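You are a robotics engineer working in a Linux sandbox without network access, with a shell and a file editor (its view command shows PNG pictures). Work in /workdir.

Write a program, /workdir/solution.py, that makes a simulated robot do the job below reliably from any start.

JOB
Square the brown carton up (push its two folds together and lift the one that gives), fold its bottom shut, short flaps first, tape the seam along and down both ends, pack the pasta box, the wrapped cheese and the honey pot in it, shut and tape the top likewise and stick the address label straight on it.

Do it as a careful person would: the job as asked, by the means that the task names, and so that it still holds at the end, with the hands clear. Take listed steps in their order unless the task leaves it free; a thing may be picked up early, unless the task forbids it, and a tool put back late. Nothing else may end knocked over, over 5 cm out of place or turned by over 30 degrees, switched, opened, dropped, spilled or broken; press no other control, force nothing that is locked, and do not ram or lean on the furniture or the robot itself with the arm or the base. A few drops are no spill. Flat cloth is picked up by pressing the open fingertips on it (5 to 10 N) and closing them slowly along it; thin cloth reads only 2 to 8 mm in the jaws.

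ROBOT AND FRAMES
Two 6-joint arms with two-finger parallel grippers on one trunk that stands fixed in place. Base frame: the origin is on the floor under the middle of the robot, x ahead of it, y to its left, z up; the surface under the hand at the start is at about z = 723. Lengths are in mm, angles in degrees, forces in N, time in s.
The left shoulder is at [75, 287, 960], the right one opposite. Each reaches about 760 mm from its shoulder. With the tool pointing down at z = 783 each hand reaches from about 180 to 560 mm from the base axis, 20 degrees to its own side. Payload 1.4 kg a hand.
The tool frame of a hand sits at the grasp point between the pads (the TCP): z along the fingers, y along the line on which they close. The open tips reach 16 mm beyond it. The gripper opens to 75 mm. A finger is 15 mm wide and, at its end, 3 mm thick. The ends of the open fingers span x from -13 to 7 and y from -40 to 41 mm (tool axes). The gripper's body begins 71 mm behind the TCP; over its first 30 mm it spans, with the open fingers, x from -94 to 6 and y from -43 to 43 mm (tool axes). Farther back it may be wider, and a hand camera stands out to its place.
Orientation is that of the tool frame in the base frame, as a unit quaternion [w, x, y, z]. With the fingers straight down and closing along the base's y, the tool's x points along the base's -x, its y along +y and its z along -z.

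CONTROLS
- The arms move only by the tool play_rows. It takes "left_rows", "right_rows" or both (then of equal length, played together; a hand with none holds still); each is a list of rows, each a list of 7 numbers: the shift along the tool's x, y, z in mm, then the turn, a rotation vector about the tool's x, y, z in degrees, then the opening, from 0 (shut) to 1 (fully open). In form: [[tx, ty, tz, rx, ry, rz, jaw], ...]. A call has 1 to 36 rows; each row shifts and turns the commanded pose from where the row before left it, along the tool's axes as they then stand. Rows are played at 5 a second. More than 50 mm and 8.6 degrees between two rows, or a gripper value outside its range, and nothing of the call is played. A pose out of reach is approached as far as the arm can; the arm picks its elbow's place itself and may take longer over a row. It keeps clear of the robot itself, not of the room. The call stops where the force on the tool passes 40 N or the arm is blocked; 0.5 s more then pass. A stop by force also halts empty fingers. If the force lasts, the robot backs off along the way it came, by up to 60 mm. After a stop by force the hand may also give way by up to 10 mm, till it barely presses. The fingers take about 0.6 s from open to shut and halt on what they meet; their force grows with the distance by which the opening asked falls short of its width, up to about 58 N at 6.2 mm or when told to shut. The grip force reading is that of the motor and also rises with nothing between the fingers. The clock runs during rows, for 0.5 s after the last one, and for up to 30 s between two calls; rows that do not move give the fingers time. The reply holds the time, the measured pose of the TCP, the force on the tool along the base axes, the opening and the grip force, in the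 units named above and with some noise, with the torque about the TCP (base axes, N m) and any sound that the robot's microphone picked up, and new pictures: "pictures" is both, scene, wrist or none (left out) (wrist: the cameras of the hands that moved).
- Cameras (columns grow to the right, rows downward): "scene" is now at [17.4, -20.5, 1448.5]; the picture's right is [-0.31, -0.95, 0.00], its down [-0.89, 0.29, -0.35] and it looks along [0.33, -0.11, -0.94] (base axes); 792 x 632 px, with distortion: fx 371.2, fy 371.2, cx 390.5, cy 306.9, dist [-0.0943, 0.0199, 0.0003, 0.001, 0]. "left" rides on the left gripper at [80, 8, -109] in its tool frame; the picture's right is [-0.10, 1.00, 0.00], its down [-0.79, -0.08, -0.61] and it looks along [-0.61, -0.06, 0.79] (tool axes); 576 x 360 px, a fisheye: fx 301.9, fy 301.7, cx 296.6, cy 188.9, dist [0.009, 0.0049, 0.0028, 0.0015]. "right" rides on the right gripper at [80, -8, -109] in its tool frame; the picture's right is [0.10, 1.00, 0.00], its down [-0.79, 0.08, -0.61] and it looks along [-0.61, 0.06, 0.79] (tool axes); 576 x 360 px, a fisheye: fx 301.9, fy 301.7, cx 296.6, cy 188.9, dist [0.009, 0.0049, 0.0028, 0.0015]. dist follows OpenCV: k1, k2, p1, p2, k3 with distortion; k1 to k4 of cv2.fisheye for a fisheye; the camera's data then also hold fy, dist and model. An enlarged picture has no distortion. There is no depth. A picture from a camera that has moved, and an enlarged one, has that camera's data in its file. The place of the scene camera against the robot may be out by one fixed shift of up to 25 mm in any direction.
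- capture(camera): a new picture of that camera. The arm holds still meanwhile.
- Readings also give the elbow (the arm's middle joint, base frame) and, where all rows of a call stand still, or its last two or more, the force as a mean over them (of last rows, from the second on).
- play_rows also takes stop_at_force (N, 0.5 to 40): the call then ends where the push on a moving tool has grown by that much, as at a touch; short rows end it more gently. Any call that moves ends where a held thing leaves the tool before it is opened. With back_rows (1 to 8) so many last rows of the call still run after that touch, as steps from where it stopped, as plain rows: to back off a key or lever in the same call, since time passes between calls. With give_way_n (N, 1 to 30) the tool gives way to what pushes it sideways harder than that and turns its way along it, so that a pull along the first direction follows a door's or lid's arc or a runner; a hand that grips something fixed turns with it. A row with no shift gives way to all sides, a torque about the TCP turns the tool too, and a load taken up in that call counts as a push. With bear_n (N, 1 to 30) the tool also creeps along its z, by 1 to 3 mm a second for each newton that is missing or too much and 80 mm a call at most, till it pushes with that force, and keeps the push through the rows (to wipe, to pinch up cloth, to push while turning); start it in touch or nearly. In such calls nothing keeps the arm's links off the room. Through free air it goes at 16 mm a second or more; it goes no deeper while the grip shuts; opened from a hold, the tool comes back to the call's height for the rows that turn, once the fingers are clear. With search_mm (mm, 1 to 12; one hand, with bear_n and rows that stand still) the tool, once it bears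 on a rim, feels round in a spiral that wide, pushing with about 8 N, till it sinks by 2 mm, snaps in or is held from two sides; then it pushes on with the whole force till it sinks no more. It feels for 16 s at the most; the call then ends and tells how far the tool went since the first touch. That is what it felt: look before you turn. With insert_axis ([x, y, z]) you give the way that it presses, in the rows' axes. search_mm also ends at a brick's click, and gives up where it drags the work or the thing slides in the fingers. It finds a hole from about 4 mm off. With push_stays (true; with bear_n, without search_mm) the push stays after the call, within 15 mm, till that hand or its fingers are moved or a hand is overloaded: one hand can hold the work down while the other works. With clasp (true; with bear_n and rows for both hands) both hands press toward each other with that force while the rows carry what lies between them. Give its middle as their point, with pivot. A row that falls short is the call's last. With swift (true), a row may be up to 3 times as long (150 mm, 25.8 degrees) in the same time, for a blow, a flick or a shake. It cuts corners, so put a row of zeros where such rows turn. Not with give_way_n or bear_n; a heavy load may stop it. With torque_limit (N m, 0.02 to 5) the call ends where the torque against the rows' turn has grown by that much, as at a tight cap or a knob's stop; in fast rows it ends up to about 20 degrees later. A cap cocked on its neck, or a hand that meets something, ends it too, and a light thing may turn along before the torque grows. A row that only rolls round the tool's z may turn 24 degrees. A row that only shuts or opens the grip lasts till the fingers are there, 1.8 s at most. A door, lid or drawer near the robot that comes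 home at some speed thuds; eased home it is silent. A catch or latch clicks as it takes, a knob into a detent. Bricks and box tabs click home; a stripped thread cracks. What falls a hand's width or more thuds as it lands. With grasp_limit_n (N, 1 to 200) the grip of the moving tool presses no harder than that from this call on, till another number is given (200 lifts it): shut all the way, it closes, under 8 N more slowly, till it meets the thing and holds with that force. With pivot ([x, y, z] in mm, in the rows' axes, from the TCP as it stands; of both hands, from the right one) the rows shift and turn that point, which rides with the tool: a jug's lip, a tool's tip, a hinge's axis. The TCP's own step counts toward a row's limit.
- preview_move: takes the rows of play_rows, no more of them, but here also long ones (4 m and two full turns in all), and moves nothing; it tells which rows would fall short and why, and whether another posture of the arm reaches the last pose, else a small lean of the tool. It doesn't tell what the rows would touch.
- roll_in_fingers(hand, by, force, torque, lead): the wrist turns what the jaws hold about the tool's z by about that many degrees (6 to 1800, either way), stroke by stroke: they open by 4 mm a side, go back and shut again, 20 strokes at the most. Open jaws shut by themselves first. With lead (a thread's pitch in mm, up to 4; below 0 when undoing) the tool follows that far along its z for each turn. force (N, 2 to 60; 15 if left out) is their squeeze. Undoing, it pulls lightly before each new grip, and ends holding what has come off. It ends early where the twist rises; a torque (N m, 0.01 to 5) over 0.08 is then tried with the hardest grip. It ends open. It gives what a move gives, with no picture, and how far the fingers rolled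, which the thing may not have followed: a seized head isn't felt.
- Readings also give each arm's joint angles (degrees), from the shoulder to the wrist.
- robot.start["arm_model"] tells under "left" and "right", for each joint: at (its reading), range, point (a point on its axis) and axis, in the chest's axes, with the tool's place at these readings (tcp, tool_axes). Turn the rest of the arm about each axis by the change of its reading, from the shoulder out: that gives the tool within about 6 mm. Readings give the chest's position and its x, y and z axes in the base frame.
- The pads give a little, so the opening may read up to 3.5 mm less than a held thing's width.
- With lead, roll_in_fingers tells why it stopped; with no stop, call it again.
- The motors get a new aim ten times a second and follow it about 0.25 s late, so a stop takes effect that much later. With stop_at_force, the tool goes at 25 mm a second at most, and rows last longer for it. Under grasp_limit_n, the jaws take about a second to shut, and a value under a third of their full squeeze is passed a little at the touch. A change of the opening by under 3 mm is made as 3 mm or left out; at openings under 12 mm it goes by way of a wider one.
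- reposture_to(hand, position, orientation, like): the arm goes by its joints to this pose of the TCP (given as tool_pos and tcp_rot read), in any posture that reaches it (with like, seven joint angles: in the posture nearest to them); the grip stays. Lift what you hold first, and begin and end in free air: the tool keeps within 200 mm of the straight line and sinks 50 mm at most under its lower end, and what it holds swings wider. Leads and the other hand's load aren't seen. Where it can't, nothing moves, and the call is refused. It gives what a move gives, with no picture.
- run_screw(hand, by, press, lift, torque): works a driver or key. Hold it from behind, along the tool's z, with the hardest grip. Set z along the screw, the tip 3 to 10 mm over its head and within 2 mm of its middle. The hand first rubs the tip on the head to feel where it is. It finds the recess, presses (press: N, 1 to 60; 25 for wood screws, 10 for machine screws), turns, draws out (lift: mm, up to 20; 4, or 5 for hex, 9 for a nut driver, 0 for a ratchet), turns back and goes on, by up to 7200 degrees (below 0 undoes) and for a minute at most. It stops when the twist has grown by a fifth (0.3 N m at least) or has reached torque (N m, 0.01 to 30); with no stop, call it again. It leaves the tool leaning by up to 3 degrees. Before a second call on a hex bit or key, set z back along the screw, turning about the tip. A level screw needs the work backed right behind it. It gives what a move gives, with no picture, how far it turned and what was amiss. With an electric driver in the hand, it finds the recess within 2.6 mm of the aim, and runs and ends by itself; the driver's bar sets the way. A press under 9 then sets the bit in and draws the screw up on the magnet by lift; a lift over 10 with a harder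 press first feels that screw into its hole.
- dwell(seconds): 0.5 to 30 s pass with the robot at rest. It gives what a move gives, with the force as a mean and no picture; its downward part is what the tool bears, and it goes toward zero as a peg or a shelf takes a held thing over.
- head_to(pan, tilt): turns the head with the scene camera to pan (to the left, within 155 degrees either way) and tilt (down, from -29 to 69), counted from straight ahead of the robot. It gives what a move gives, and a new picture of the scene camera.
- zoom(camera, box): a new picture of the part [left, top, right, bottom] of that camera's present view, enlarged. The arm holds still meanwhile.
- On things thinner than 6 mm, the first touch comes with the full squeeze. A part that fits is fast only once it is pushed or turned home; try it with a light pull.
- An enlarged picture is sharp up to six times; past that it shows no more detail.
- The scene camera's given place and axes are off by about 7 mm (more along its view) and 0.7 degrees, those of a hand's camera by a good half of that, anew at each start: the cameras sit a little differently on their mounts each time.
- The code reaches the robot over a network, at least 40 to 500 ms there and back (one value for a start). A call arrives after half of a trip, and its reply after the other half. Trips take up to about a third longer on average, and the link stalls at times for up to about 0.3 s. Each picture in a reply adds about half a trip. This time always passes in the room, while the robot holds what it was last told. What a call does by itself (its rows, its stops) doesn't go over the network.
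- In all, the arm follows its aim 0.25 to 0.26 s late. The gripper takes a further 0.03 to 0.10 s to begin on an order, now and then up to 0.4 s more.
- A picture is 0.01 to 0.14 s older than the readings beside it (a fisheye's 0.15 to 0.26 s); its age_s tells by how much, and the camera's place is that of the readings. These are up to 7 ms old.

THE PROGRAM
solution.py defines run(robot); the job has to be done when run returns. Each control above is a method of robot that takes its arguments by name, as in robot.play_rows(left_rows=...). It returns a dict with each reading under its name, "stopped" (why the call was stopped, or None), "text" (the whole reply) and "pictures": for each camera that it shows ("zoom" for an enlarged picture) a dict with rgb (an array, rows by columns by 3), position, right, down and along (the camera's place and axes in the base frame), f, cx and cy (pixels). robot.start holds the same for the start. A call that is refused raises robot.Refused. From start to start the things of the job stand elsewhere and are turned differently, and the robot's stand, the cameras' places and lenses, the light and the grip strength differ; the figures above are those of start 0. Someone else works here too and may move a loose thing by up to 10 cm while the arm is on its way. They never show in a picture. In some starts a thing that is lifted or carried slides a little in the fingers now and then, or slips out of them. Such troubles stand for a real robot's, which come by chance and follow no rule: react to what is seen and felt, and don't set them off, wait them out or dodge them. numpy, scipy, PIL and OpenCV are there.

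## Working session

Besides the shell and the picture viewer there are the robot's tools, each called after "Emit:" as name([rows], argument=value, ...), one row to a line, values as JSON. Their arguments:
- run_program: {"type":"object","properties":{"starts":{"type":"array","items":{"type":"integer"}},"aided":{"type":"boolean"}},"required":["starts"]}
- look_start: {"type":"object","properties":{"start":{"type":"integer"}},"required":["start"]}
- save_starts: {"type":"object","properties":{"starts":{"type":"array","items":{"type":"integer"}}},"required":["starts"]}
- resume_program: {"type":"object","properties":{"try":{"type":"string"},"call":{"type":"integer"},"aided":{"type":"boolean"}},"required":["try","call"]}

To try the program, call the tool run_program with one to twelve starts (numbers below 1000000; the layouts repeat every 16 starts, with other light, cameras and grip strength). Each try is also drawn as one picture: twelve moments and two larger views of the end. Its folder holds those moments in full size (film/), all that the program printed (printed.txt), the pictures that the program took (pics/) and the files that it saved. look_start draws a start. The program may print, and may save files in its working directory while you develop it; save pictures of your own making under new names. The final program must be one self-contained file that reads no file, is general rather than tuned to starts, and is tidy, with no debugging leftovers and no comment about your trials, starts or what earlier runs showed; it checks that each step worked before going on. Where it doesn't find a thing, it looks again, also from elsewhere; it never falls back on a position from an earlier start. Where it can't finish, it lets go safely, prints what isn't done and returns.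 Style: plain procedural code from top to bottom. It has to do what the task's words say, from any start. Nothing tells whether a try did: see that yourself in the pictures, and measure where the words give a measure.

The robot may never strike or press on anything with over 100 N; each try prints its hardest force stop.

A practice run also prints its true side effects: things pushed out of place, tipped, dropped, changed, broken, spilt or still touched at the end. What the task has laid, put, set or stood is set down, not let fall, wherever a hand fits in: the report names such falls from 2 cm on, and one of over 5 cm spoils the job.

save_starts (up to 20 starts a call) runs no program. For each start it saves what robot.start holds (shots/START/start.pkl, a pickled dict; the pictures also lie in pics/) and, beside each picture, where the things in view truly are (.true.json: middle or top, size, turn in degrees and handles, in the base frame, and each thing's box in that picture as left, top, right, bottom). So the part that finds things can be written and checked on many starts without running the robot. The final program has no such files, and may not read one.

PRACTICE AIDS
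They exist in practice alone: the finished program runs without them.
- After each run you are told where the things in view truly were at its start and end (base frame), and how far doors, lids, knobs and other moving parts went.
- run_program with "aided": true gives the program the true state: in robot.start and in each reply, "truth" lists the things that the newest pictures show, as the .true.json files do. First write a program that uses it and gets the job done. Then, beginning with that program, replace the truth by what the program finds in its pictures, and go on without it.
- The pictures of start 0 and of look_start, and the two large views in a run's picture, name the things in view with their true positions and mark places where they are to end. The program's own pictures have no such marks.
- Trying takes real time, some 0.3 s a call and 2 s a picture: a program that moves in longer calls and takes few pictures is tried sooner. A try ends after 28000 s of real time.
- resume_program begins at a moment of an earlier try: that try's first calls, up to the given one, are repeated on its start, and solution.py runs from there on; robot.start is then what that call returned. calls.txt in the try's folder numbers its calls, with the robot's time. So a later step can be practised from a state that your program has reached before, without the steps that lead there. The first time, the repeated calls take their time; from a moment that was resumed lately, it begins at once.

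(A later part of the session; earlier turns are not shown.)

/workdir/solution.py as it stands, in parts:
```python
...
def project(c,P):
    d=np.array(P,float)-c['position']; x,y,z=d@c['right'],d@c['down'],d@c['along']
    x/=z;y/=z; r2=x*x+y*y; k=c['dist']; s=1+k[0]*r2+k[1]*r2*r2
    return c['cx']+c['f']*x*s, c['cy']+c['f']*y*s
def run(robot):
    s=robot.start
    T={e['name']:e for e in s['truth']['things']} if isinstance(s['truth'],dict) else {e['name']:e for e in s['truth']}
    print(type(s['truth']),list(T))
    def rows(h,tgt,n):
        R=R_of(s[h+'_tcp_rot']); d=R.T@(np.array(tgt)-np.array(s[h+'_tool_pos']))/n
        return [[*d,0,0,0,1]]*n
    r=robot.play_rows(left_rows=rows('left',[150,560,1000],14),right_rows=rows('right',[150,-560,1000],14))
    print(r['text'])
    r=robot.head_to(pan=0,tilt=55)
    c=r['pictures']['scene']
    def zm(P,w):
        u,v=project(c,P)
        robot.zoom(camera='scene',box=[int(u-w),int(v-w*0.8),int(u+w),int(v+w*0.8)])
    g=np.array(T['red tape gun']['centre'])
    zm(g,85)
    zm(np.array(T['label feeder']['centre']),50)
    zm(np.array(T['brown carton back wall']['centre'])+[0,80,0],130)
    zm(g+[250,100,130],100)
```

```bash
cd /workdir; ls -R runs/003_start8 | head -50; cat runs/003_start8/calls.txt; python3 -c "
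from PIL import Image
import glob
for f in sorted(glob.glob('runs/003_start8/pics/*.png')): print(f,Image.open(f).size)
print(Image.open('runs/003_start8/film.png').size)"
```

```text
runs/003_start8:
calls.txt
film
film.png
pics
printed.txt
solution.py

runs/003_start8/film:
00_0s.png
01_0s.png
02_0s.png
03_4s.png
04_4s.png
05_4s.png
06_4s.png
07_4s.png
08_4s.png
09_5s.png
10_5s.png
11_5s.png

runs/003_start8/pics:
000_left.json
000_left.png
000_right.json
000_right.png
000_scene.json
000_scene.png
002_scene.json
002_scene.png
003_zoom.json
003_zoom.png
004_zoom.json
004_zoom.png
005_zoom.json
005_zoom.png
006_zoom.json
006_zoom.png
1 3.4 s play_rows
2 4.4 s head_to
3 4.5 s zoom
4 4.6 s zoom
5 4.7 s zoom
6 4.8 s zoom
runs/003_start8/pics/000_left.png (576, 360)
runs/003_start8/pics/000_right.png (576, 360)
runs/003_start8/pics/000_scene.png (792, 632)
runs/003_start8/pics/002_scene.png (792, 632)
runs/003_start8/pics/003_zoom.png (792, 632)
runs/003_start8/pics/004_zoom.png (792, 632)
runs/003_start8/pics/005_zoom.png (792, 632)
runs/003_start8/pics/006_zoom.png (792, 632)
(1280, 1000)
```

View /workdir/runs/003_start8/film.png

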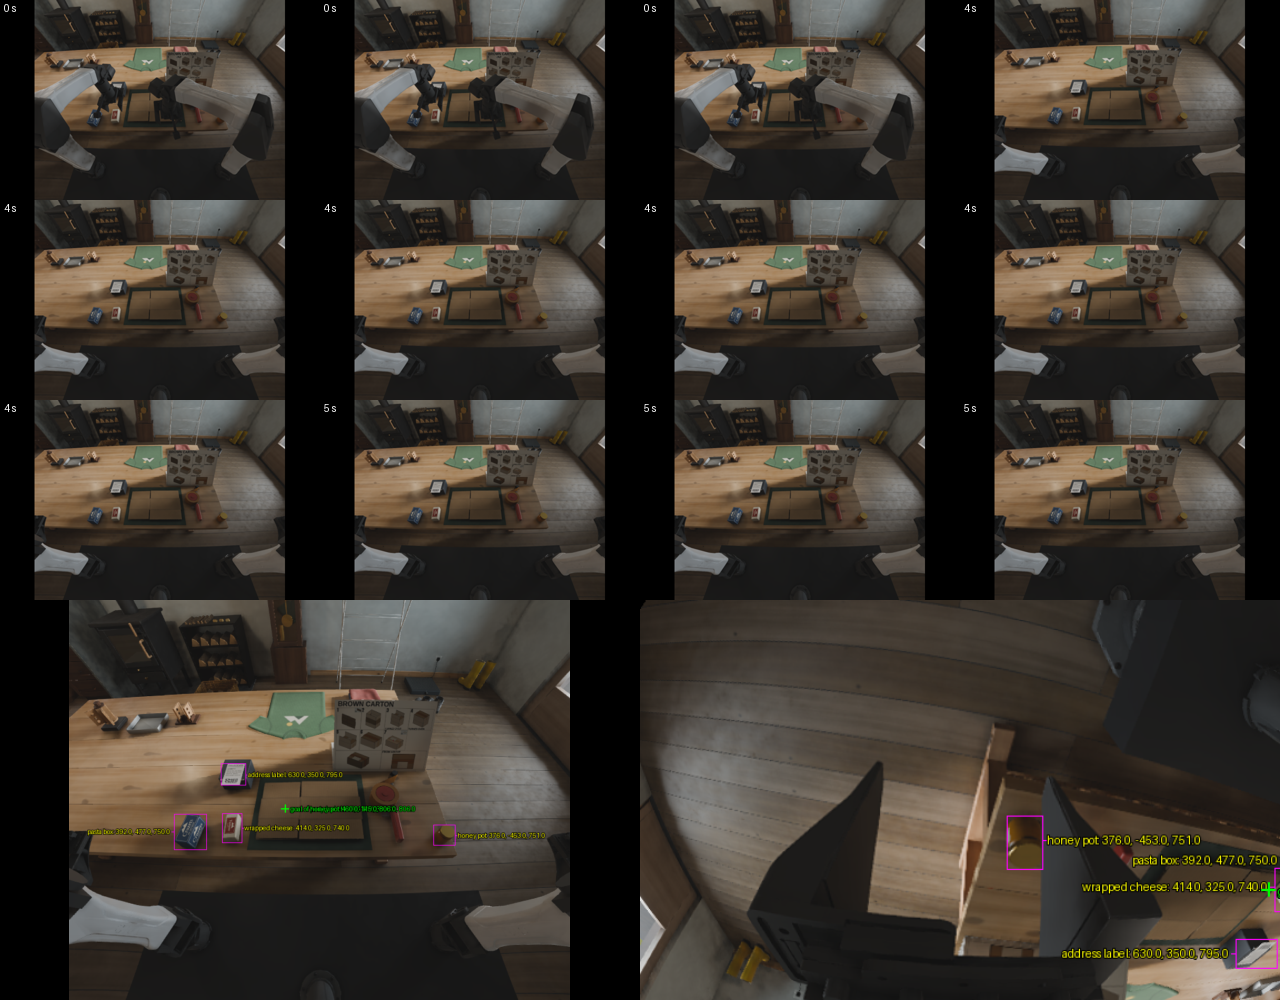

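View /workdir/runs/003_start8/pics/006_zoom.png

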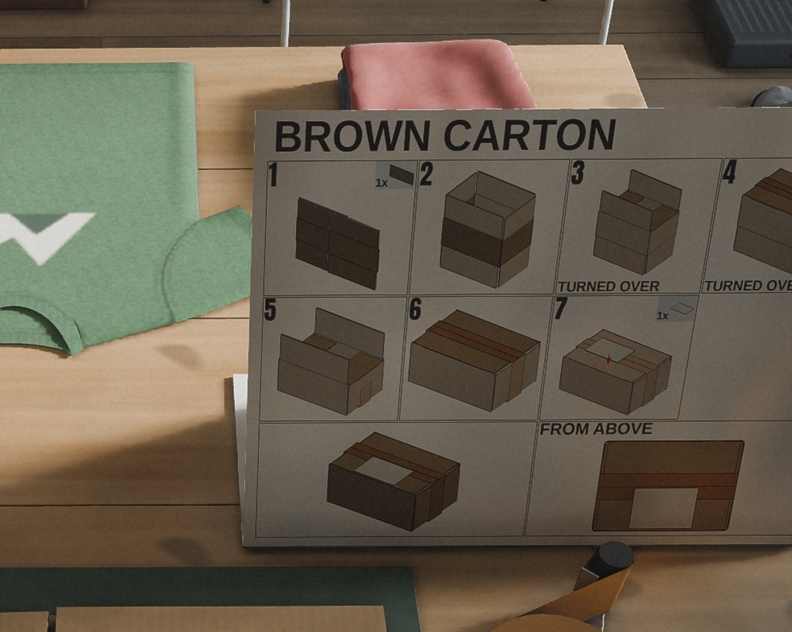

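View /workdir/runs/003_start8/pics/003_zoom.png

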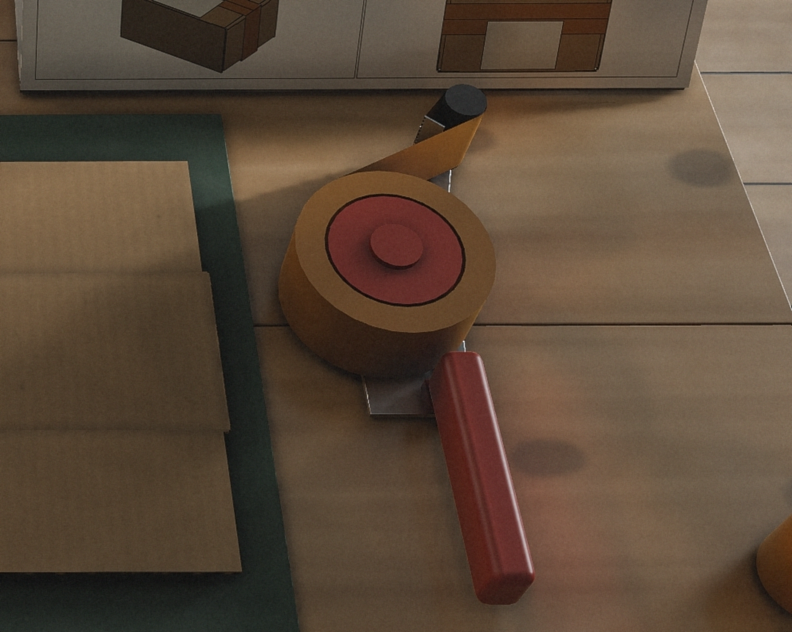

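View /workdir/runs/003_start8/pics/004_zoom.png

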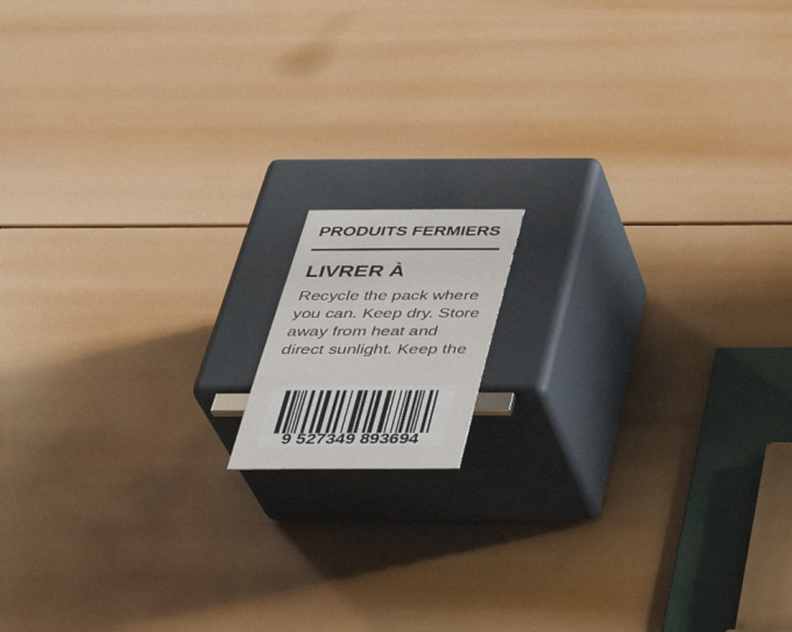

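View /workdir/runs/003_start8/pics/005_zoom.png

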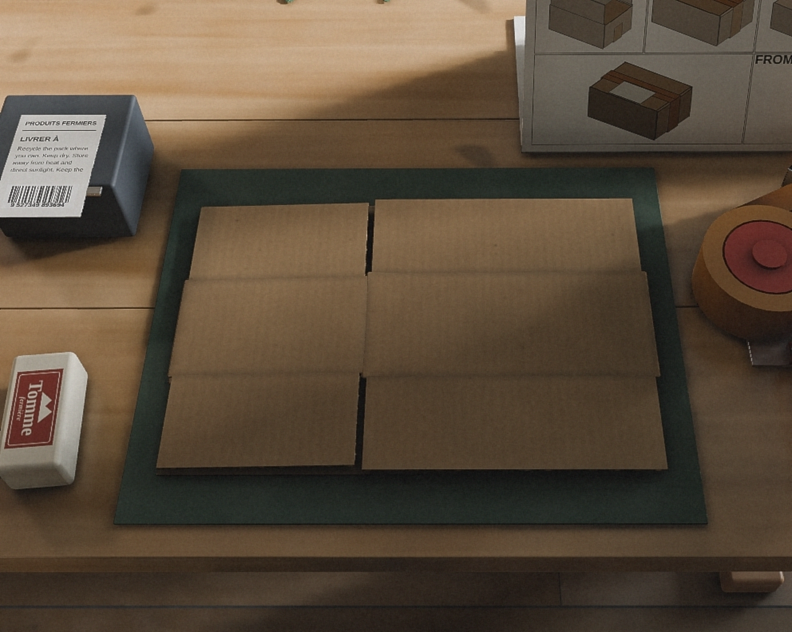

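```bash
mkdir -p /workdir/dev && cd /workdir/dev; cat > kin.py <<'E'
import numpy as np
from scipy.spatial.transform import Rotation as Rot
SIDE={'left':1,'right':-1}
LO=np.array([-148,-88,2,-88,2,-118.]); HI=np.array([173,118,175,88,178,118.])
L1,L2,L3,L4,OFFX,BEND=264.0,252.2,74.0,166.6,44.0,13.76
def ik(h,p,R):
    """joint angles (deg) of the usual posture, and their least margin to the limits"""
    s=SIDE[h]; w=p+R@np.array([-OFFX,0,-L4])-np.array([60,300*s,960.])
    az=np.arctan2(w[1],w[0]); r=np.hypot(w[0],w[1])-20
    er=np.array([np.cos(az),np.sin(az),0]); n=np.array([-np.sin(az),np.cos(az),0]); z=R[:,2]
    pitch=np.arctan2(z@er,z[2])
    if pitch<-np.pi/4: pitch+=2*np.pi
    q5=np.degrees(np.arccos(np.clip(z@n,-1,1)))
    a5=-np.cos(pitch)*er+np.sin(pitch)*np.array([0,0,1.])
    q6=np.degrees(np.arctan2(a5@R[:,1],-(a5@R[:,0])))
    r4,z4=r-L3*np.sin(pitch),w[2]-L3*np.cos(pitch); d=np.hypot(r4,z4)
    c=(d*d-L1*L1-L2*L2)/(2*L1*L2); over=max(0,d-L1-L2)
    b=np.arccos(np.clip(c,-1,1))
    q2=np.degrees(np.arctan2(r4,z4)-np.arctan2(L2*np.sin(b),L1+L2*np.cos(b))); q3=np.degrees(b)+BEND
    q=np.array([-s*np.degrees(az),q2,q3,np.degrees(pitch)-q2-q3,q5,q6])
    return q,min((q-LO).min(),(HI-q).min(),(L1+L2-d)/2)
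E
python3 -c "
import pickle,numpy as np
from kin import *
for s in range(3):
  d=pickle.load(open(f'../shots/{s}/start.pkl','rb'))
  for h in SIDE:
    q=d[h+'_tcp_rot'];R=Rot.from_quat([q[1],q[2],q[3],q[0]]).as_matrix()
    print(h,np.round(ik(h,np.array(d[h+'_tool_pos']),R)[0],1),d[h+'_joint angles'])
"
```

```text
left [ 41.7  12.8  81.3  85.4  89.8 -41.1] [41.7, 12.8, 0.0, 81.5, 85.3, 90.2, 41.2]
right [31.9 17.4 83.2 78.9 89.7 31.6] [31.9, 17.4, 0.0, 83.4, 78.8, 89.7, 31.5]
left [ 29.3  12.7  90.5  76.5  89.7 -28.8] [29.2, 12.6, 0.0, 90.7, 76.3, 90.3, 28.8]
right [31.6 17.  90.5 72.  90.1 31.2] [31.7, 17.0, 0.0, 90.6, 71.9, 90.2, 31.1]
left [  9.4   4.6 105.6  69.4  90.2  -8.8] [9.4, 4.5, 0.0, 105.6, 69.3, 89.9, 8.8]
right [45.  19.  87.9 72.6 90.3 44.4] [45.1, 19.0, 0.0, 88.0, 72.6, 90.4, 44.4]
```

```bash
cd /workdir/dev; sed -i 's/q=np.array(\[-s\*np.degrees(az),q2,q3,np.degrees(pitch)-q2-q3,q5,q6\])/q=np.array([-s*np.degrees(az),q2,q3,np.degrees(pitch)-q2-q3,90+s*(90-q5),-s*q6])/' kin.py
cat > lib.py <<'E'
import cv2, pickle, json
np.set_printoptions(precision=1,suppress=True,linewidth=200)
robot=None; last=None; CMD={}; JAW={}; NCALL=[0]; S={}
X,Y,Z=np.eye(3)
def V(*a): return np.array(a,float)
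def unit(v): v=np.array(v,float); return v/np.linalg.norm(v)
def rot(axis,deg): return Rot.from_rotvec(unit(axis)*np.radians(deg)).as_matrix()
def quat_R(q): return Rot.from_quat([q[1],q[2],q[3],q[0]]).as_matrix()
def frame(z,y):
    z=unit(z); y=unit(np.array(y,float)-z*(z@np.array(y,float))); return np.column_stack([np.cross(y,z),y,z])
DOWN=frame(-Z,Y)
def down(yaw=0,pitch=0,roll=0):
    "yaw about base z; pitch>0: fingers point ahead; roll>0: fingers point left"
    return rot(Z,yaw)@rot(X,roll)@rot(Y,-pitch)@DOWN
def pos(h): return np.array(last[h+'_tool_pos'],float)
def ori(h): return quat_R(last[h+'_tcp_rot'])
def force(h): return np.array(last[h+'_ft_force'],float)
def gap(h): return last[h+'_finger_gap']
TRUTH={}
def note(r):
    global last
    if 'left_tool_pos' in r: last=r
    for e in r.get('truth') or []: TRUTH[e['name'].replace('brown carton ','')]=e
    return r
def call(name,**k):
    r=note(getattr(robot,name)(**k)); NCALL[0]+=1; return r
def begin(rb,state=None):
    global robot
    robot=rb; note(rb.start)
    for h in SIDE:
        if last is not None: CMD[h]=(pos(h),ori(h)); JAW[h]=1.0
    if state:
        CMD.update(state['CMD']); JAW.update(state['JAW']); NCALL[0]=state['n']; S.update(state['S'])
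        for k,v in state['T'].items(): TRUTH.setdefault(k,v)
def mark(name):
    call('dwell',seconds=0.5)
    pickle.dump(dict(CMD=CMD,JAW=JAW,n=NCALL[0],S=S,T=TRUTH),open(f'mark_{name}.pkl','wb')); print('MARK',name,NCALL[0])
def angle(A,B): return np.degrees(np.linalg.norm(Rot.from_matrix(A.T@B).as_rotvec()))
def play(paths,mm=25,deg=6,**opt):
    """paths: hand -> list of (p,R,jaw), same length for both"""
    cur={h:(*CMD[h],JAW[h]) for h in paths}; seq={h:[] for h in paths}
    for i in range(len(next(iter(paths.values())))):
        tg={}
        for h in paths:
            w=list(paths[h][i])+[None,None]
            tg[h]=tuple(cur[h][k] if w[k] is None else (np.array(w[k],float) if k<2 else w[k]) for k in range(3))
        n=max(1,*[int(np.ceil(max(np.linalg.norm(tg[h][0]-cur[h][0])/mm,angle(cur[h][1],tg[h][1])/deg)-1e-6)) for h in paths])
        for h in paths:
            (p0,R0,j0),(p1,R1,j1)=cur[h],tg[h]; rv=Rot.from_matrix(R0.T@R1).as_rotvec()
            for k in range(1,n+1): seq[h].append((p0+(p1-p0)*k/n,R0@Rot.from_rotvec(rv*k/n).as_matrix(),j0+(j1-j0)*k/n))
            cur[h]=tg[h]
    N=len(next(iter(seq.values()))); pics=opt.pop('pictures',None)
    for h in paths:
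        m=[ik(h,p,R) for p,R,j in seq[h]]; k=int(np.argmin([a[1] for a in m]))
        if m[k][1]<0: print('  !! reach',h,seq[h][k][0],m[k][0],round(m[k][1],1))
    for a in range(0,N,36):
        kw=dict(opt)
        if pics and a+36>=N: kw['pictures']=pics
        for h in paths:
            rows=[]; p,R=CMD[h]
            for q,Q,j in seq[h][a:a+36]:
                rows.append([*map(float,R.T@(q-p)),*map(float,np.degrees(Rot.from_matrix(R.T@Q).as_rotvec())),float(np.clip(j,0,1))]); p,R=q,Q
            CMD[h]=(p,R); JAW[h]=j; kw[h+'_rows']=rows
        r=call('play_rows',**kw)
        if r['stopped']:
            print('  stopped:',r['stopped'])
            for h in paths: CMD[h]=(pos(h),ori(h))
            break
    return r
def go(h,p=None,R=None,jaw=None,**k): return play({h:[(p,R,jaw)]},**k)
def show(tag,*hs):
    for h in hs or SIDE:
        print(f'{tag} #{NCALL[0]} {h[0]} p',pos(h),'d',pos(h)-CMD[h][0],'dR',np.degrees(Rot.from_matrix(ori(h)@CMD[h][1].T).as_rotvec()),'F',force(h),'gap',gap(h))
def extra(r):
    t=[l for l in r['text'].split('\n') if not l.startswith(('clock','left','right','chest','head','pictures'))]
    if t: print('  TEXT',t)
def project(c,P):
    d=np.array(P,float)-c['position']; x,y,z=d@c['right'],d@c['down'],d@c['along']; k=c.get('dist')
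    if c.get('model')=='fisheye':
        r=np.hypot(x,y)+1e-9; t=np.arctan2(r,z); t2=t*t; s=t*(1+t2*(k[0]+t2*(k[1]+t2*(k[2]+t2*k[3]))))/r; x,y=x*s,y*s
    else:
        x,y=x/z,y/z
        if k is not None and len(k):
            r2=x*x+y*y; s=1+r2*(k[0]+r2*(k[1]+r2*k[4])); x,y=x*s+2*k[2]*x*y+k[3]*(r2+2*x*x),y*s+k[2]*(r2+2*y*y)+2*k[3]*x*y
    return np.stack([c['cx']+c['f']*x,c['cy']+c.get('fy',c['f'])*y],-1)
def snap(cam): return call('capture',camera=cam)['pictures'][cam]
def zoom_at(cam,c,P,half):
    u,v=project(c,P); H,W=c['rgb'].shape[:2]; w=half*c['f']/np.linalg.norm(P-c['position']); hh=w*H/W
    u=np.clip(u,w,W-w); v=np.clip(v,hh,H-hh)
    return call('zoom',camera=cam,box=[int(u-w),int(v-hh),int(u+w),int(v+hh)])['pictures']['zoom']
def keep(name,c): cv2.imwrite(name+'.png',c['rgb'][:,:,::-1])
def camera_pose(h,target,direction,dist,up=Z):
    "tool pose that puts the hand camera at dist from target, looking along direction"
    s=SIDE[h]; a=unit(direction); d=unit(-np.array(up,float)+a*(a@np.array(up,float))); r=np.cross(d,a)
    C=np.column_stack([[-0.10*s,0.995,0],[-0.787,-0.08*s,-0.612],[-0.609,-0.061*s,0.791]]); u,_,vt=np.linalg.svd(C); C=u@vt
    R=np.column_stack([r,d,a])@C.T
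    return np.array(target,float)-a*dist-R@V(80,8*s,-109),R
def flaps():
    print('  ',{k.replace('bottom','B').replace('top','T').replace(' flap',''):round(e['now']) for k,e in TRUTH.items() if 'now' in e})
E
cat > b.py <<'E'
#!/usr/bin/env python3
"b.py step.py [try mark]: builds solution.py"
import sys,pickle,base64,glob
st='STATE=None\n'
if len(sys.argv)>2:
    f=glob.glob(f'/workdir/runs/{sys.argv[2]}*/**/mark_{sys.argv[3]}.pkl',recursive=True)[0]
    raw=open(f,'rb').read(); print(f,'call',pickle.loads(raw)['n'])
    st=f'import base64\nSTATE=pickle.loads(base64.b64decode({base64.b64encode(raw)!r}))\n'
d='/workdir/dev/'
open('/workdir/solution.py','w').write(open(d+'kin.py').read()+open(d+'lib.py').read()+st+open(d+sys.argv[1]).read())
E
cat > m.py <<'E'
#!/usr/bin/env python3
"m.py try pattern [cols] [width]: montage into /workdir/pics/m.png"
import sys,glob,os
from PIL import Image,ImageDraw
d=glob.glob(f'/workdir/runs/{sys.argv[1]}*')[0]
fs=[f for p in sys.argv[2].split(',') for f in sorted(glob.glob(d+'/'+p))]
cols=int(sys.argv[3]) if len(sys.argv)>3 else 3; w=int(sys.argv[4]) if len(sys.argv)>4 else 500
ims=[Image.open(f).convert('RGB') for f in fs]; ims=[i.resize((w,int(i.height*w/i.width)),Image.LANCZOS) for i in ims]
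g=float(os.environ.get('G',0.75)); ims=[i.point(lambda v:int(255*(v/255)**g)) for i in ims]
rows=[ims[i:i+cols] for i in range(0,len(ims),cols)]; H=sum(max(i.height for i in r) for r in rows)
o=Image.new('RGB',(cols*w,H)); y=0; k=0
for r in rows:
    for j,i in enumerate(r):
        o.paste(i,(j*w,y)); ImageDraw.Draw(o).text((j*w+3,y+3),os.path.basename(fs[k])[:-4],fill=(255,255,0)); k+=1
    y+=max(i.height for i in r)
o.save('/workdir/pics/m.png'); print(len(fs),o.size)
E
chmod +x b.py m.py
cat > t1.py <<'E'
def run(rb):
    begin(rb,STATE)
    play({'left':[(V(200,520,950),)],'right':[(V(250,-500,950),)]},mm=40); show('park')
    for i in range(3): play({'left':[(None,)],'right':[(None,)]}); show('zero')
    g=np.array(TRUTH['red tape gun']['centre'])
    print(TRUTH['red tape gun'])
    nose=g+[120,-10,0]
    views=[(g,V(0.05,0,-1),330,X),(nose,V(0.02,0,-1),230,X),(nose,V(0.25,0.8,-0.6),250,Z),(nose,V(0.5,-0.6,-0.65),250,Z),(g,V(0.3,0.7,-0.7),330,Z)]
    for i,(t,d,dist,up) in enumerate(views):
        p,R=camera_pose('right',t,rot(np.cross(d,up),-0)@d,dist,up)
        R0=R; 
        # aim a little low so that the fingers do not hide the thing
        print(i,p,ik('right',p,R))
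    for i,(p,R) in enumerate([(g+[-60,0,200],down(0,-30)),(nose+[-30,0,110],down(0,-25)),(nose+[-60,-130,60],down(70,10)),(nose+[-100,90,90],down(-45,0)),(g+[-30,-150,70],down(80,10))]):
        go('right',V(*CMD['right'][0][:2],max(CMD['right'][0][2],p[2],900)));go('right',V(*p[:2],max(p[2],900)),R); go('right',p); show(f'v{i}','right')
        go('right'); c=snap('right'); keep(f'v{i}a',c)
        keep(f'v{i}z',zoom_at('right',c,g if i in(0,4) else nose,180 if i in(0,4) else 90))
    go('right',V(350,-400,900),DOWN)
    go('left',V(400,230,800),DOWN,0); show('a','left')
    r=go('left',V(400,230,700),stop_at_force=8,mm=5); show('touch','left'); extra(r)
    go('left'); show('zero','left')
    go('left',CMD['left'][0]+[0,0,50]); show('up50','left')
    go('left',CMD['left'][0]+[0,0,-70],mm=10); show('down70','left')
    go('left'); show('zero','left')
    go('left',CMD['left'][0]+[0,0,70]); show('up70','left')
    print(r['text'])
E
./b.py t1.py
```

```text
(no output)
```

Emit:
run_program(starts=[0], aided=true)

```text
start 0: the program ran to its end; ended at 50 s after 42 calls; force stops 0; side effects: none; picture: runs/004_start0/film.png
truly, at the start (base frame, mm): pasta box middle [340.0, 210.0, 750.0], turned -87.0 degrees; brown carton inside top [310.0, -35.0, 806.0], turned -90.0 degrees; wrapped cheese middle [230.0, 200.0, 740.0], turned -147.0 degrees; honey pot middle [317.0, -559.0, 751.0], turned -86.0 degrees; address label middle [480.0, 200.0, 795.0], turned -90.0 degrees; brown carton back wall middle [355.0, -195.0, 734.0], turned to 178.0 degrees (shut 90.0, open 0.0); brown carton back bottom flap middle [264.0, -195.0, 734.0], turned to 0.0 degrees (shut 90.0, open 0.0); brown carton front bottom flap middle [264.0, -35.0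, 725.0], turned to 0.0 degrees (shut 90.0, open 0.0); brown carton left wall middle [355.0, 5.0, 731.0], turned to 2.0 degrees (shut 90.0, open 0.0); brown carton left bottom flap middle [268.0, 5.0, 731.0], turned to 0.0 degrees (shut 90.0, open 0.0); brown carton back top flap middle [446.0, -195.0, 734.0], turned to 0.0 degrees (shut 90.0, open 0.0); brown carton front top flap middle [446.0, -35.0, 725.0], turned to 0.0 degrees (shut 90.0, open 0.0); brown carton left top flap middle [442.0, 5.0, 731.0], turned to 0.0 degrees (shut 90.0, open 0.0); label feeder middle [506.0, 200.0, 757.0], turned -90.0 degrees; red tape gun middle [358.0, -420.0, 749.0], turned 0.0 degrees
truly, at the end (base frame, mm): pasta box middle [340.0, 210.0, 750.0], turned -87.0 degrees; brown carton inside top [310.0, -35.0, 806.0], turned -90.0 degrees; wrapped cheese middle [230.0, 200.0, 740.0], turned -147.0 degrees; honey pot middle [317.0, -559.0, 751.0], turned -86.0 degrees; address label middle [480.0, 200.0, 795.0], turned -90.0 degrees; label feeder middle [506.0, 200.0, 757.0], turned -90.0 degrees; red tape gun middle [358.0, -420.0, 749.0], turned 0.0 degrees; brown carton left top flap middle [442.0, 5.0, 731.0], turned to 0.0 degrees (shut 90.0, open 0.0); brown carton left wall middle [355.0, 5.0, 731.0], turned to 2.0 degrees (shut 90.0, open 0.0); brown carton right bottom flap middle [267.0, -235.0, 728.0], turned to -0.0 degrees (shut 90.0, open 0.0); brown carton right wall middle [355.0, -235.0, 728.0], turned to 2.0 degrees (shut 90.0, open 0.0); brown carton back bottom flap middle [264.0, -195.0, 734.0], turned to 0.0 degrees (shut 90.0, open 0.0); brown carton left bottom flap middle [268.0, 5.0, 731.0], turned to 0.0 degrees (shut 90.0, open 0.0); brown carton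 front top flap middle [446.0, -35.0, 725.0], turned to 0.0 degrees (shut 90.0, open 0.0); brown carton back wall middle [355.0, -195.0, 734.0], turned to 178.0 degrees (shut 90.0, open 0.0); brown carton front bottom flap middle [264.0, -35.0, 725.0], turned to 0.0 degrees (shut 90.0, open 0.0)
truly, parts that move: brown carton back wall turns from 90 (shut) to 0 (open) degrees: 178 at the start, 178 to 178 on the way, 178 at the end; brown carton back bottom flap turns from 90 (shut) to 0 (open) degrees: 0 at the start, 0 to 0 on the way, 0 at the end; brown carton front bottom flap turns from 90 (shut) to 0 (open) degrees: 0 at the start, 0 to 0 on the way, 0 at the end; brown carton left wall turns from 90 (shut) to 0 (open) degrees: 2 at the start, 2 to 2 on the way, 2 at the end; brown carton left bottom flap turns from 90 (shut) to 0 (open) degrees: 0 at the start, 0 to 0 on the way, 0 at the end; brown carton back top flap turns from 90 (shut) to 0 (open) degrees: 0 at the start, 0 to 0 on the way, 0 at the end; brown carton front top flap turns from 90 (shut) to 0 (open) degrees: 0 at the start, 0 to 0 on the way, 0 at the end; brown carton left top flap turns from 90 (shut) to 0 (open) degrees: 0 at the start, 0 to 0 on the way, 0 at the end
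 [-0.3 -0.6 -2.5] F [0.9 0.6 2.1] gap 75.1
v3 #25 r p [ 235.  -341.6  879.9] d [-143.    -1.6   40.9] dR [ 0.1 -0.3 -1.8] F [-0.2 -0.3  1.7] gap 75.1
  !! reach right [ 328. -570.  900.] [ -43.4   25.3   90.6   69.6   81.7 -123.8] -5.8
  !! reach right [ 328.  -570.   879.8] [ -43.4   26.4   93.7   65.4   81.7 -123.8] -5.8
v4 #31 r p [ 185.8 -533.5  861.6] d [-142.2   36.5   42.6] dR [ -0.4   1.1 -21.4] F [ 1.1 -0.4  2.3] gap 75.1
  !! reach right [ 328. -570.  819.] [ -43.4   31.5  100.8   53.2   81.7 -123.8] -5.8
a #36 l p [398.3 230.1 800.7] d [-1.7  0.1  0.7] dR [-0.6  0.1 -0.6] F [-5.   1.7  1.4] gap 0.0
  stopped: stopped in row 5 (left hand): the force on the tool changed by as much as was asked; the commanded pose now lies on the row's line, as far along as the tool got
touch #37 l p [397.7 229.5 789.4] d [0. 0. 0.] dR [0. 0. 0.] F [-3.5  0.1  0.2] gap 0.0
  TEXT ["stopped in row 5 (left hand): the force on the tool changed by as much as was asked; the commanded pose now lies on the row's line, as far along as the tool got"]
zero #38 l p [397.9 229.3 789.6] d [ 0.2 -0.2  0.2] dR [-0.  -0.1  0. ] F [ 3.3 -0.2 -0.7] gap 0.0
up50 #39 l p [402.  229.3 835.5] d [ 4.3 -0.2 -3.9] dR [-0.1 -1.1  0. ] F [ 0.7 -0.8 -2.9] gap 0.0
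down70 #40 l p [392.5 230.4 782.2] d [-5.2  0.9 12.8] dR [0.2 1.1 0.1] F [-2.   0.5 28.4] gap 0.0
zero #41 l p [392.6 230.3 782.1] d [-5.1  0.8 12.7] dR [0.2 1.1 0.2] F [-2.5  0.  28.1] gap 0.0
up70 #42 l p [402.8 228.1 835.5] d [ 5.1 -1.4 -3.9] dR [-0.1 -1.1  0. ] F [ 1.2  0.3 -3. ] gap 0.0
clock: 43.9
left_tool_pos: [397.7, 229.5, 789.4]
left_tcp_rot: [-0.005, 0.002, 1.0, -0.005]
left_ft_force: [-3.5, 0.1, 0.2]
left_wrist_torque: [0.06, -0.03, -0.01]
left_finger_gap: 0.0
left_finger_force: 44.6
left_joint angles: [10.2, 37.5, 0.0, 100.1, 42.9, 89.3, 10.0]
left_elbow: [237.9, 268.1, 1168.9]
right_tool_pos: [270.6, -385.6, 935.7]
right_tcp_rot: [0.0, 0.175, 0.985, -0.009]
right_ft_force: [-0.4, 0.2, -0.4]
right_wrist_torque: [0.0, 0.01, 0.0]
right_finger_gap: 75.1
right_finger_force: 0.0
right_joint angles: [-21.2, 0.6, 0.0, 114.1, 65.1, 91.0, -1.1]
right_elbow: [80.9, -308.0, 1223.9]
left joints allow a turn about the tool's z of: [130.0, -110.0]
chest position: [-0.1, -0.0, 960.0]
chest axes: [[1.0, 0.0, 0.0], [0.0, 1.0, 0.0], [0.0, 0.0, 1.0]]
head pan, tilt: [-17.9, 69.5]
stopped in row 5 (left hand): the force on the tool changed by as much as was asked; the commanded pose now lies on the row's line, as far along as the tool got
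```

```bash
cd /workdir; head -c 3200 runs/004_start0/printed.txt; ls runs/004_start0; dev/m.py 004 'v*.png' 4 480
```

```text
park #1 l p [195.3 518.2 949.5] d [-4.7 -1.8 -0.5] dR [-0.   0.6  1.5] F [-2.9 -4.1 -1.6] gap 75.1
park #1 r p [ 248.  -496.9  950.4] d [-2.   3.1  0.4] dR [-0.1  0.5 -1.3] F [-3.6  3.5 -1.9] gap 75.1
zero #2 l p [195.7 519.7 949.1] d [-4.3 -0.3 -0.9] dR [-0.   0.5  0.6] F [-3.6 -4.2 -1.9] gap 75.1
zero #2 r p [ 247.9 -498.1  950.4] d [-2.1  1.9  0.4] dR [-0.1  0.3 -0.5] F [-4.8  3.4 -2.1] gap 75.1
zero #3 l p [195.7 519.7 949.2] d [-4.3 -0.3 -0.8] dR [0.1 0.5 0.6] F [-2.6 -3.2 -0.8] gap 75.1
zero #3 r p [ 247.9 -498.2  950.4] d [-2.1  1.8  0.4] dR [-0.1  0.3 -0.5] F [-4.6  2.6 -1.2] gap 75.1
zero #4 l p [195.8 519.8 949.2] d [-4.2 -0.2 -0.8] dR [0.1 0.5 0.6] F [-2.7 -2.6 -0.7] gap 75.1
zero #4 r p [ 248.  -498.2  950.5] d [-2.   1.8  0.5] dR [-0.1  0.3 -0.5] F [-3.8  2.6 -1.4] gap 75.1
{'name': 'red tape gun', 'centre': [358.0, -420.0, 749.0], 'size': [307.0, 125.0, 58.0], 'yaw': 0.0, 'tilt': 0, 'foot_top_z': [720.0, 778.0], 'handles': [[265.0, -437.0, 749.0]]}
0 [ 351.4 -420.   943.5] (array([-37.6, -23.2, 150.3,  18.7,  66.6, 155.4]), np.float64(-37.40233254164434))
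1 [ 479.2 -430.   843.6] (array([-24.1,  20.5, 136.5, -13.3,  75.2, 166.6]), np.float64(-48.557868375666374))
2 [ 450.7 -517.2  818.2] (array([-47.9, 109.5,  13.8, 150.9,  30.6,   2.1]), np.float64(-62.938584113526815))
3 [ 422.9 -363.8  824.7] (array([  14.7,   74.1,  138.2, -117.5,  154.9, -169.9]), np.float64(-51.88855929873429))
4 [ 302.4 -549.7  883. ] (array([-67. ,  88. ,  40.9, 134.2,  44. ,  10.8]), np.float64(-46.16631355698621))
  !! reach right [ 298. -420.  949.] [-18.5  33.6  80.1  95.   99.1 -16.1] -7.0
  !! reach right [ 298. -420.  949.] [-18.5  33.6  80.1  95.   99.1 -16.1] -7.0
v0 #7 r p [ 288.9 -437.9  946.8] d [ -9.1 -17.9  -2.2] dR [ 0.3 -7.9  0.5] F [-3.2  2.  -0.8] gap 75.1
  !! reach right [ 298. -420.  949.] [-18.5  33.6  80.1  95.   99.1 -16.1] -7.0
  !! reach right [ 298. -420.  949.] [-18.5  33.6  80.1  95.   99.1 -16.1] -7.0
  !! reach right [ 426.6 -428.6  907. ] [-15.   74.   13.8 117.2  96.5 -13.6] -29.2
  !! reach right [ 448.  -430.   879.5] [-14.6  77.2  13.8 113.3  96.1 -13.3] -25.3
v1 #13 r p [ 296.1 -437.9  907.5] d [-151.9   -7.9   48.5] dR [ 0.4 -2.   0.3] F [-0.9 -0.9  2.2] gap 75.1
  !! reach right [ 448. -430.  859.] [-14.6  79.3  13.8 111.2  96.1 -13.3] -23.2
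  !! reach right [ 448. -430.  900.] [-14.6  75.1  13.8 115.4  96.1 -13.3] -27.4
  !! reach right [ 445.7 -440.   900. ] [-15.3  74.2  13.8 113.8  96.4 -19.6] -25.8
v2 #19 r p [ 266.6 -562.3  854.2] d [-151.4   -2.3   45.2] dR [-0.3 -0.6 -2.5] F [0.9 0.6 2.1] gap 75.1
v3 #25 r p [ 235.  -341.6  879.9] d [-143.    -1.6   40.9] dR [ 0.1 -0.3 -1.8] F [-0.2 -0.3  1.7] gap 75.1
  !! reach right [ 328. -570.  900.] [ -43.4   25.3   90.6   69.6   81.7 -123.8] -5.8
  !! reach right [ 328.  -570.   879.8] [ -43.4   26.4   93.7   65.4   81.7 -123.8] -5.8
v4 #31 r p [ 185.8 -533.5  861.6] d [-142.2   36.5   42.6] dR [ -0.4   1.1 -21.4] F [ 1.1 -0.4  2.3] gap 75.1
  !! reach right [ 328. -570.  819.] [ -43.4   31.5  100.8   53.2   81.7 -123.8] -5.8
a #36 l p [398.3 230.1 800.7] d [-1.7  0.1  0.7] dR [-0.6  0.1 -0.6] F [-5.   1.7  1.4] gap 0.0
  stopped: stopped in row 5 (left hand): the forcalls.txt
film
film.png
pics
printed.txt
solution.py
v0a.png
v0z.png
v1a.png
v1z.png
v2a.png
v2z.png
v3a.png
v3z.png
v4a.png
v4z.png
10 (1920, 1440)
```

View /workdir/pics/m.png

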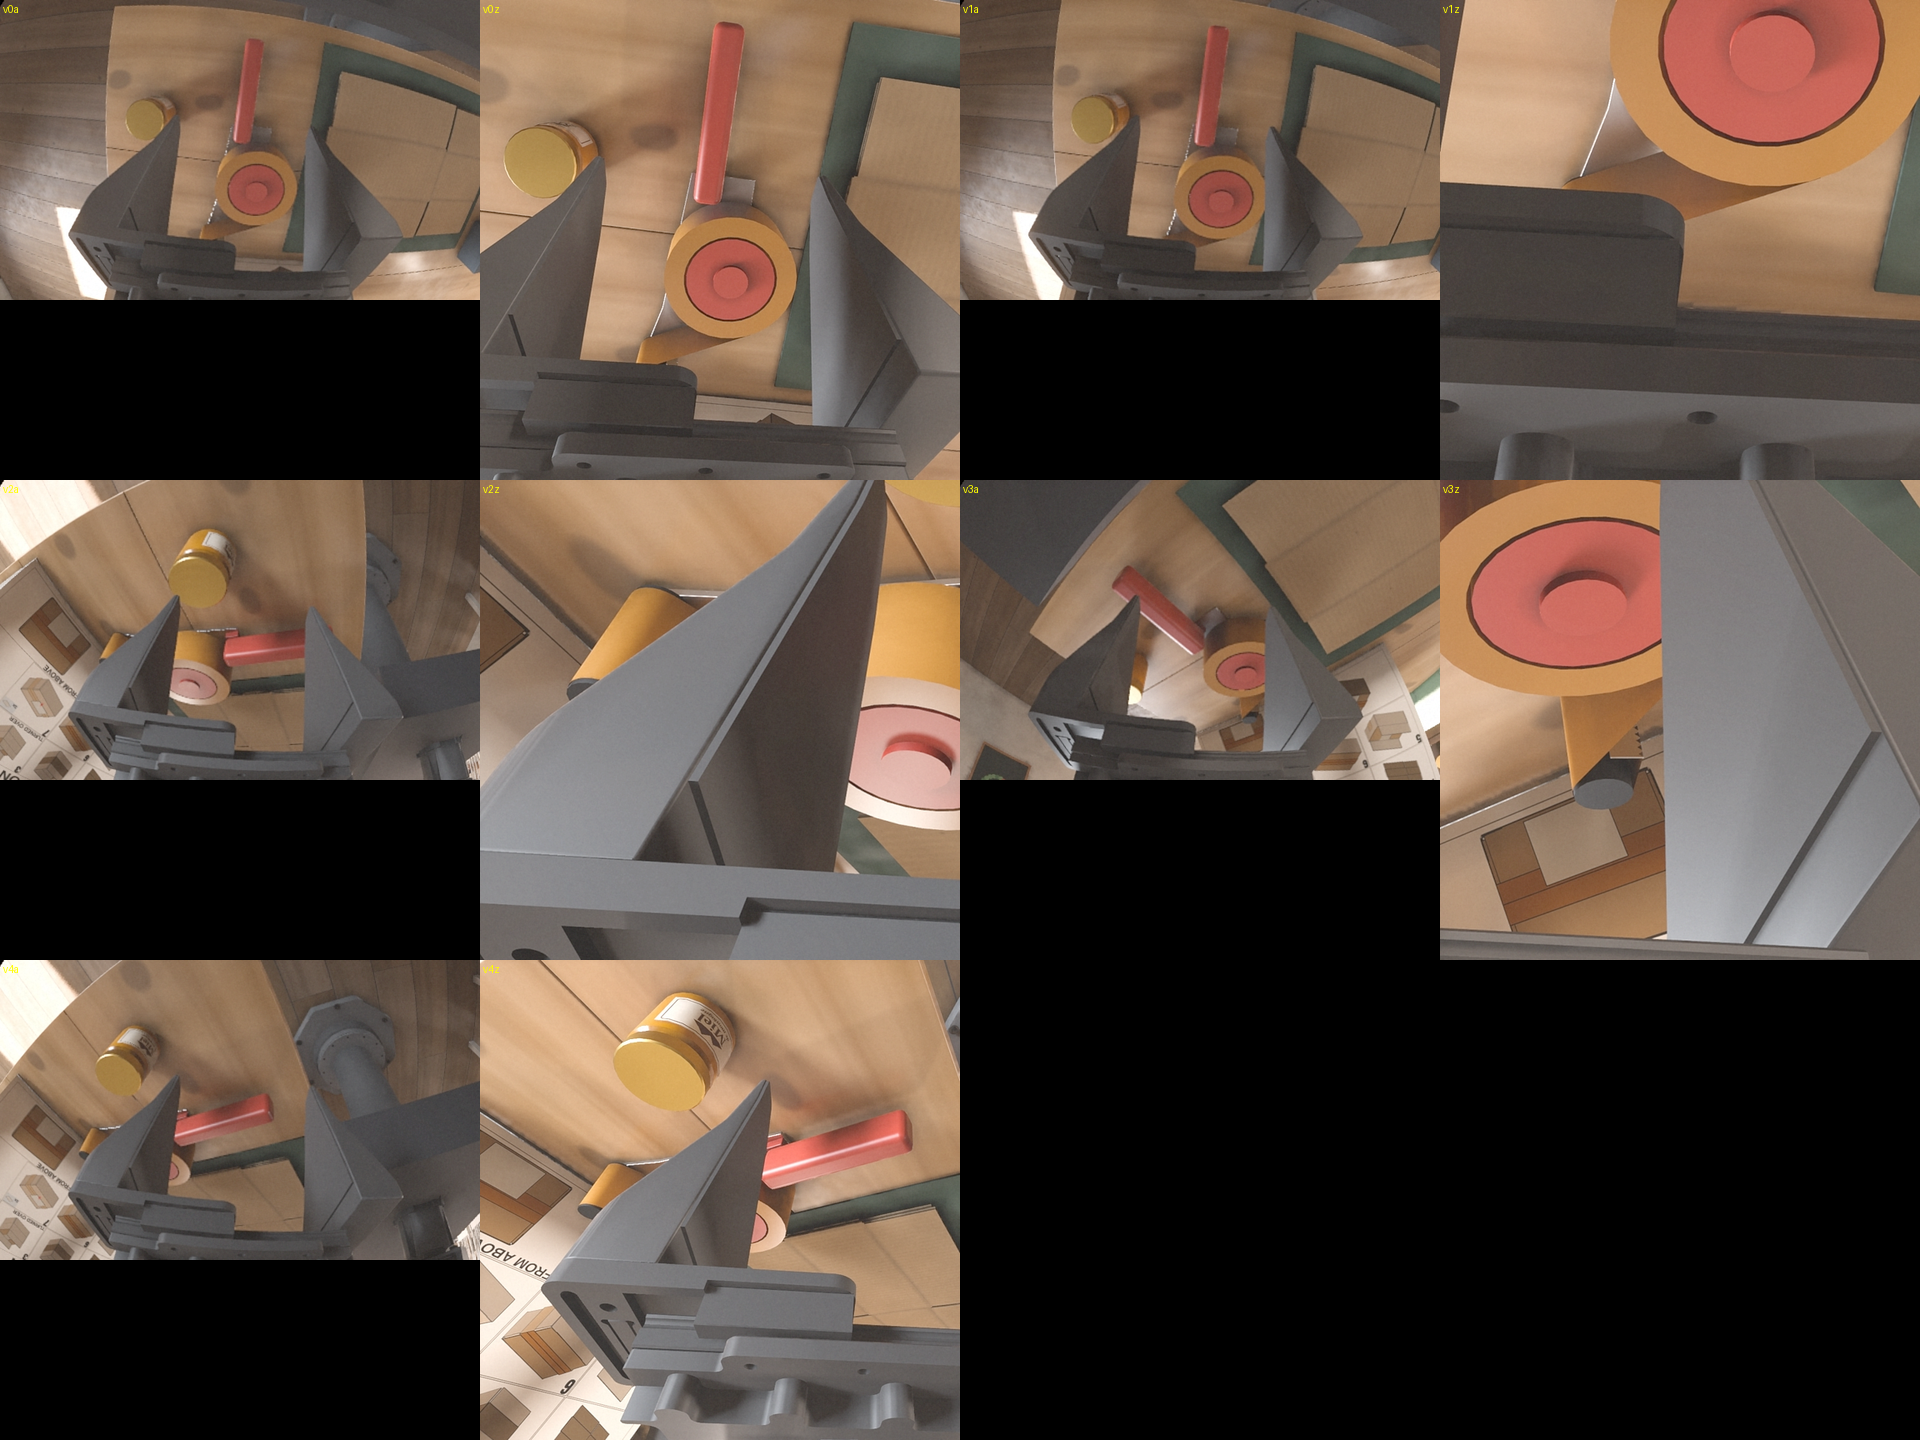

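```bash
cd /workdir/dev; python3 - <<'E'
s=open('lib.py').read()
s=s.replace("robot=None; last=None;","_log=open('log.txt','w')\ndef print(*a): _log.write(' '.join(map(str,a))+'\\n'); _log.flush()\nrobot=None; last=None;")
s=s.replace("""        if r['stopped']:
            print('  stopped:',r['stopped'])
""","""        extra(r)
        if r['stopped']:
""")
s=s.replace("not l.startswith(('clock','left','right','chest','head','pictures'))","not l.startswith(('clock','left_','right_','chest','head','pictures','left joints','right joints'))")
s=s.replace("print('  TEXT',t)","print('  TEXT',NCALL[0],' | '.join(t)[:300])")
open('lib.py','w').write(s)
E
cat > t2.py <<'E'
def run(rb):
    begin(rb,STATE)
    play({'left':[(V(200,520,950),)],'right':[(V(250,-500,950),)]},mm=40)
    H=np.array(TRUTH['red tape gun']['handles'][0])
    h='right'
    go(h,H+[25,0,120],DOWN); go(h,H+[25,0,-6],mm=15); show('at',h)
    go(h,jaw=0); go(h); show('grip',h); print(last['right_finger_force'])
    go(h,H+[25,0,150],mm=15); show('lift',h); print(last['right_wrist_torque'],TRUTH['red tape gun'])
    c=call('head_to',pan=-20,tilt=55)['pictures']['scene']
    for i,(p,R) in enumerate([(V(300,-250,980),down(85,0)),(V(330,-200,1000),down(70,0,0)@rot(X,-50)),(V(330,-200,1000),down(70,0,0)@rot(X,40)),(V(330,-200,1080),down(0,70))]):
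        go(h,p,R); go(h); show(f'v{i}',h); c=snap('scene'); print(TRUTH['red tape gun'])
        keep(f'v{i}a',zoom_at('scene',c,pos(h)+ori(h)@V(-80,0,0),200))
        keep(f'v{i}z',zoom_at('scene',c,pos(h)+ori(h)@V(-190,0,0),80))
E
./b.py t2.py
```

```text
(no output)
```

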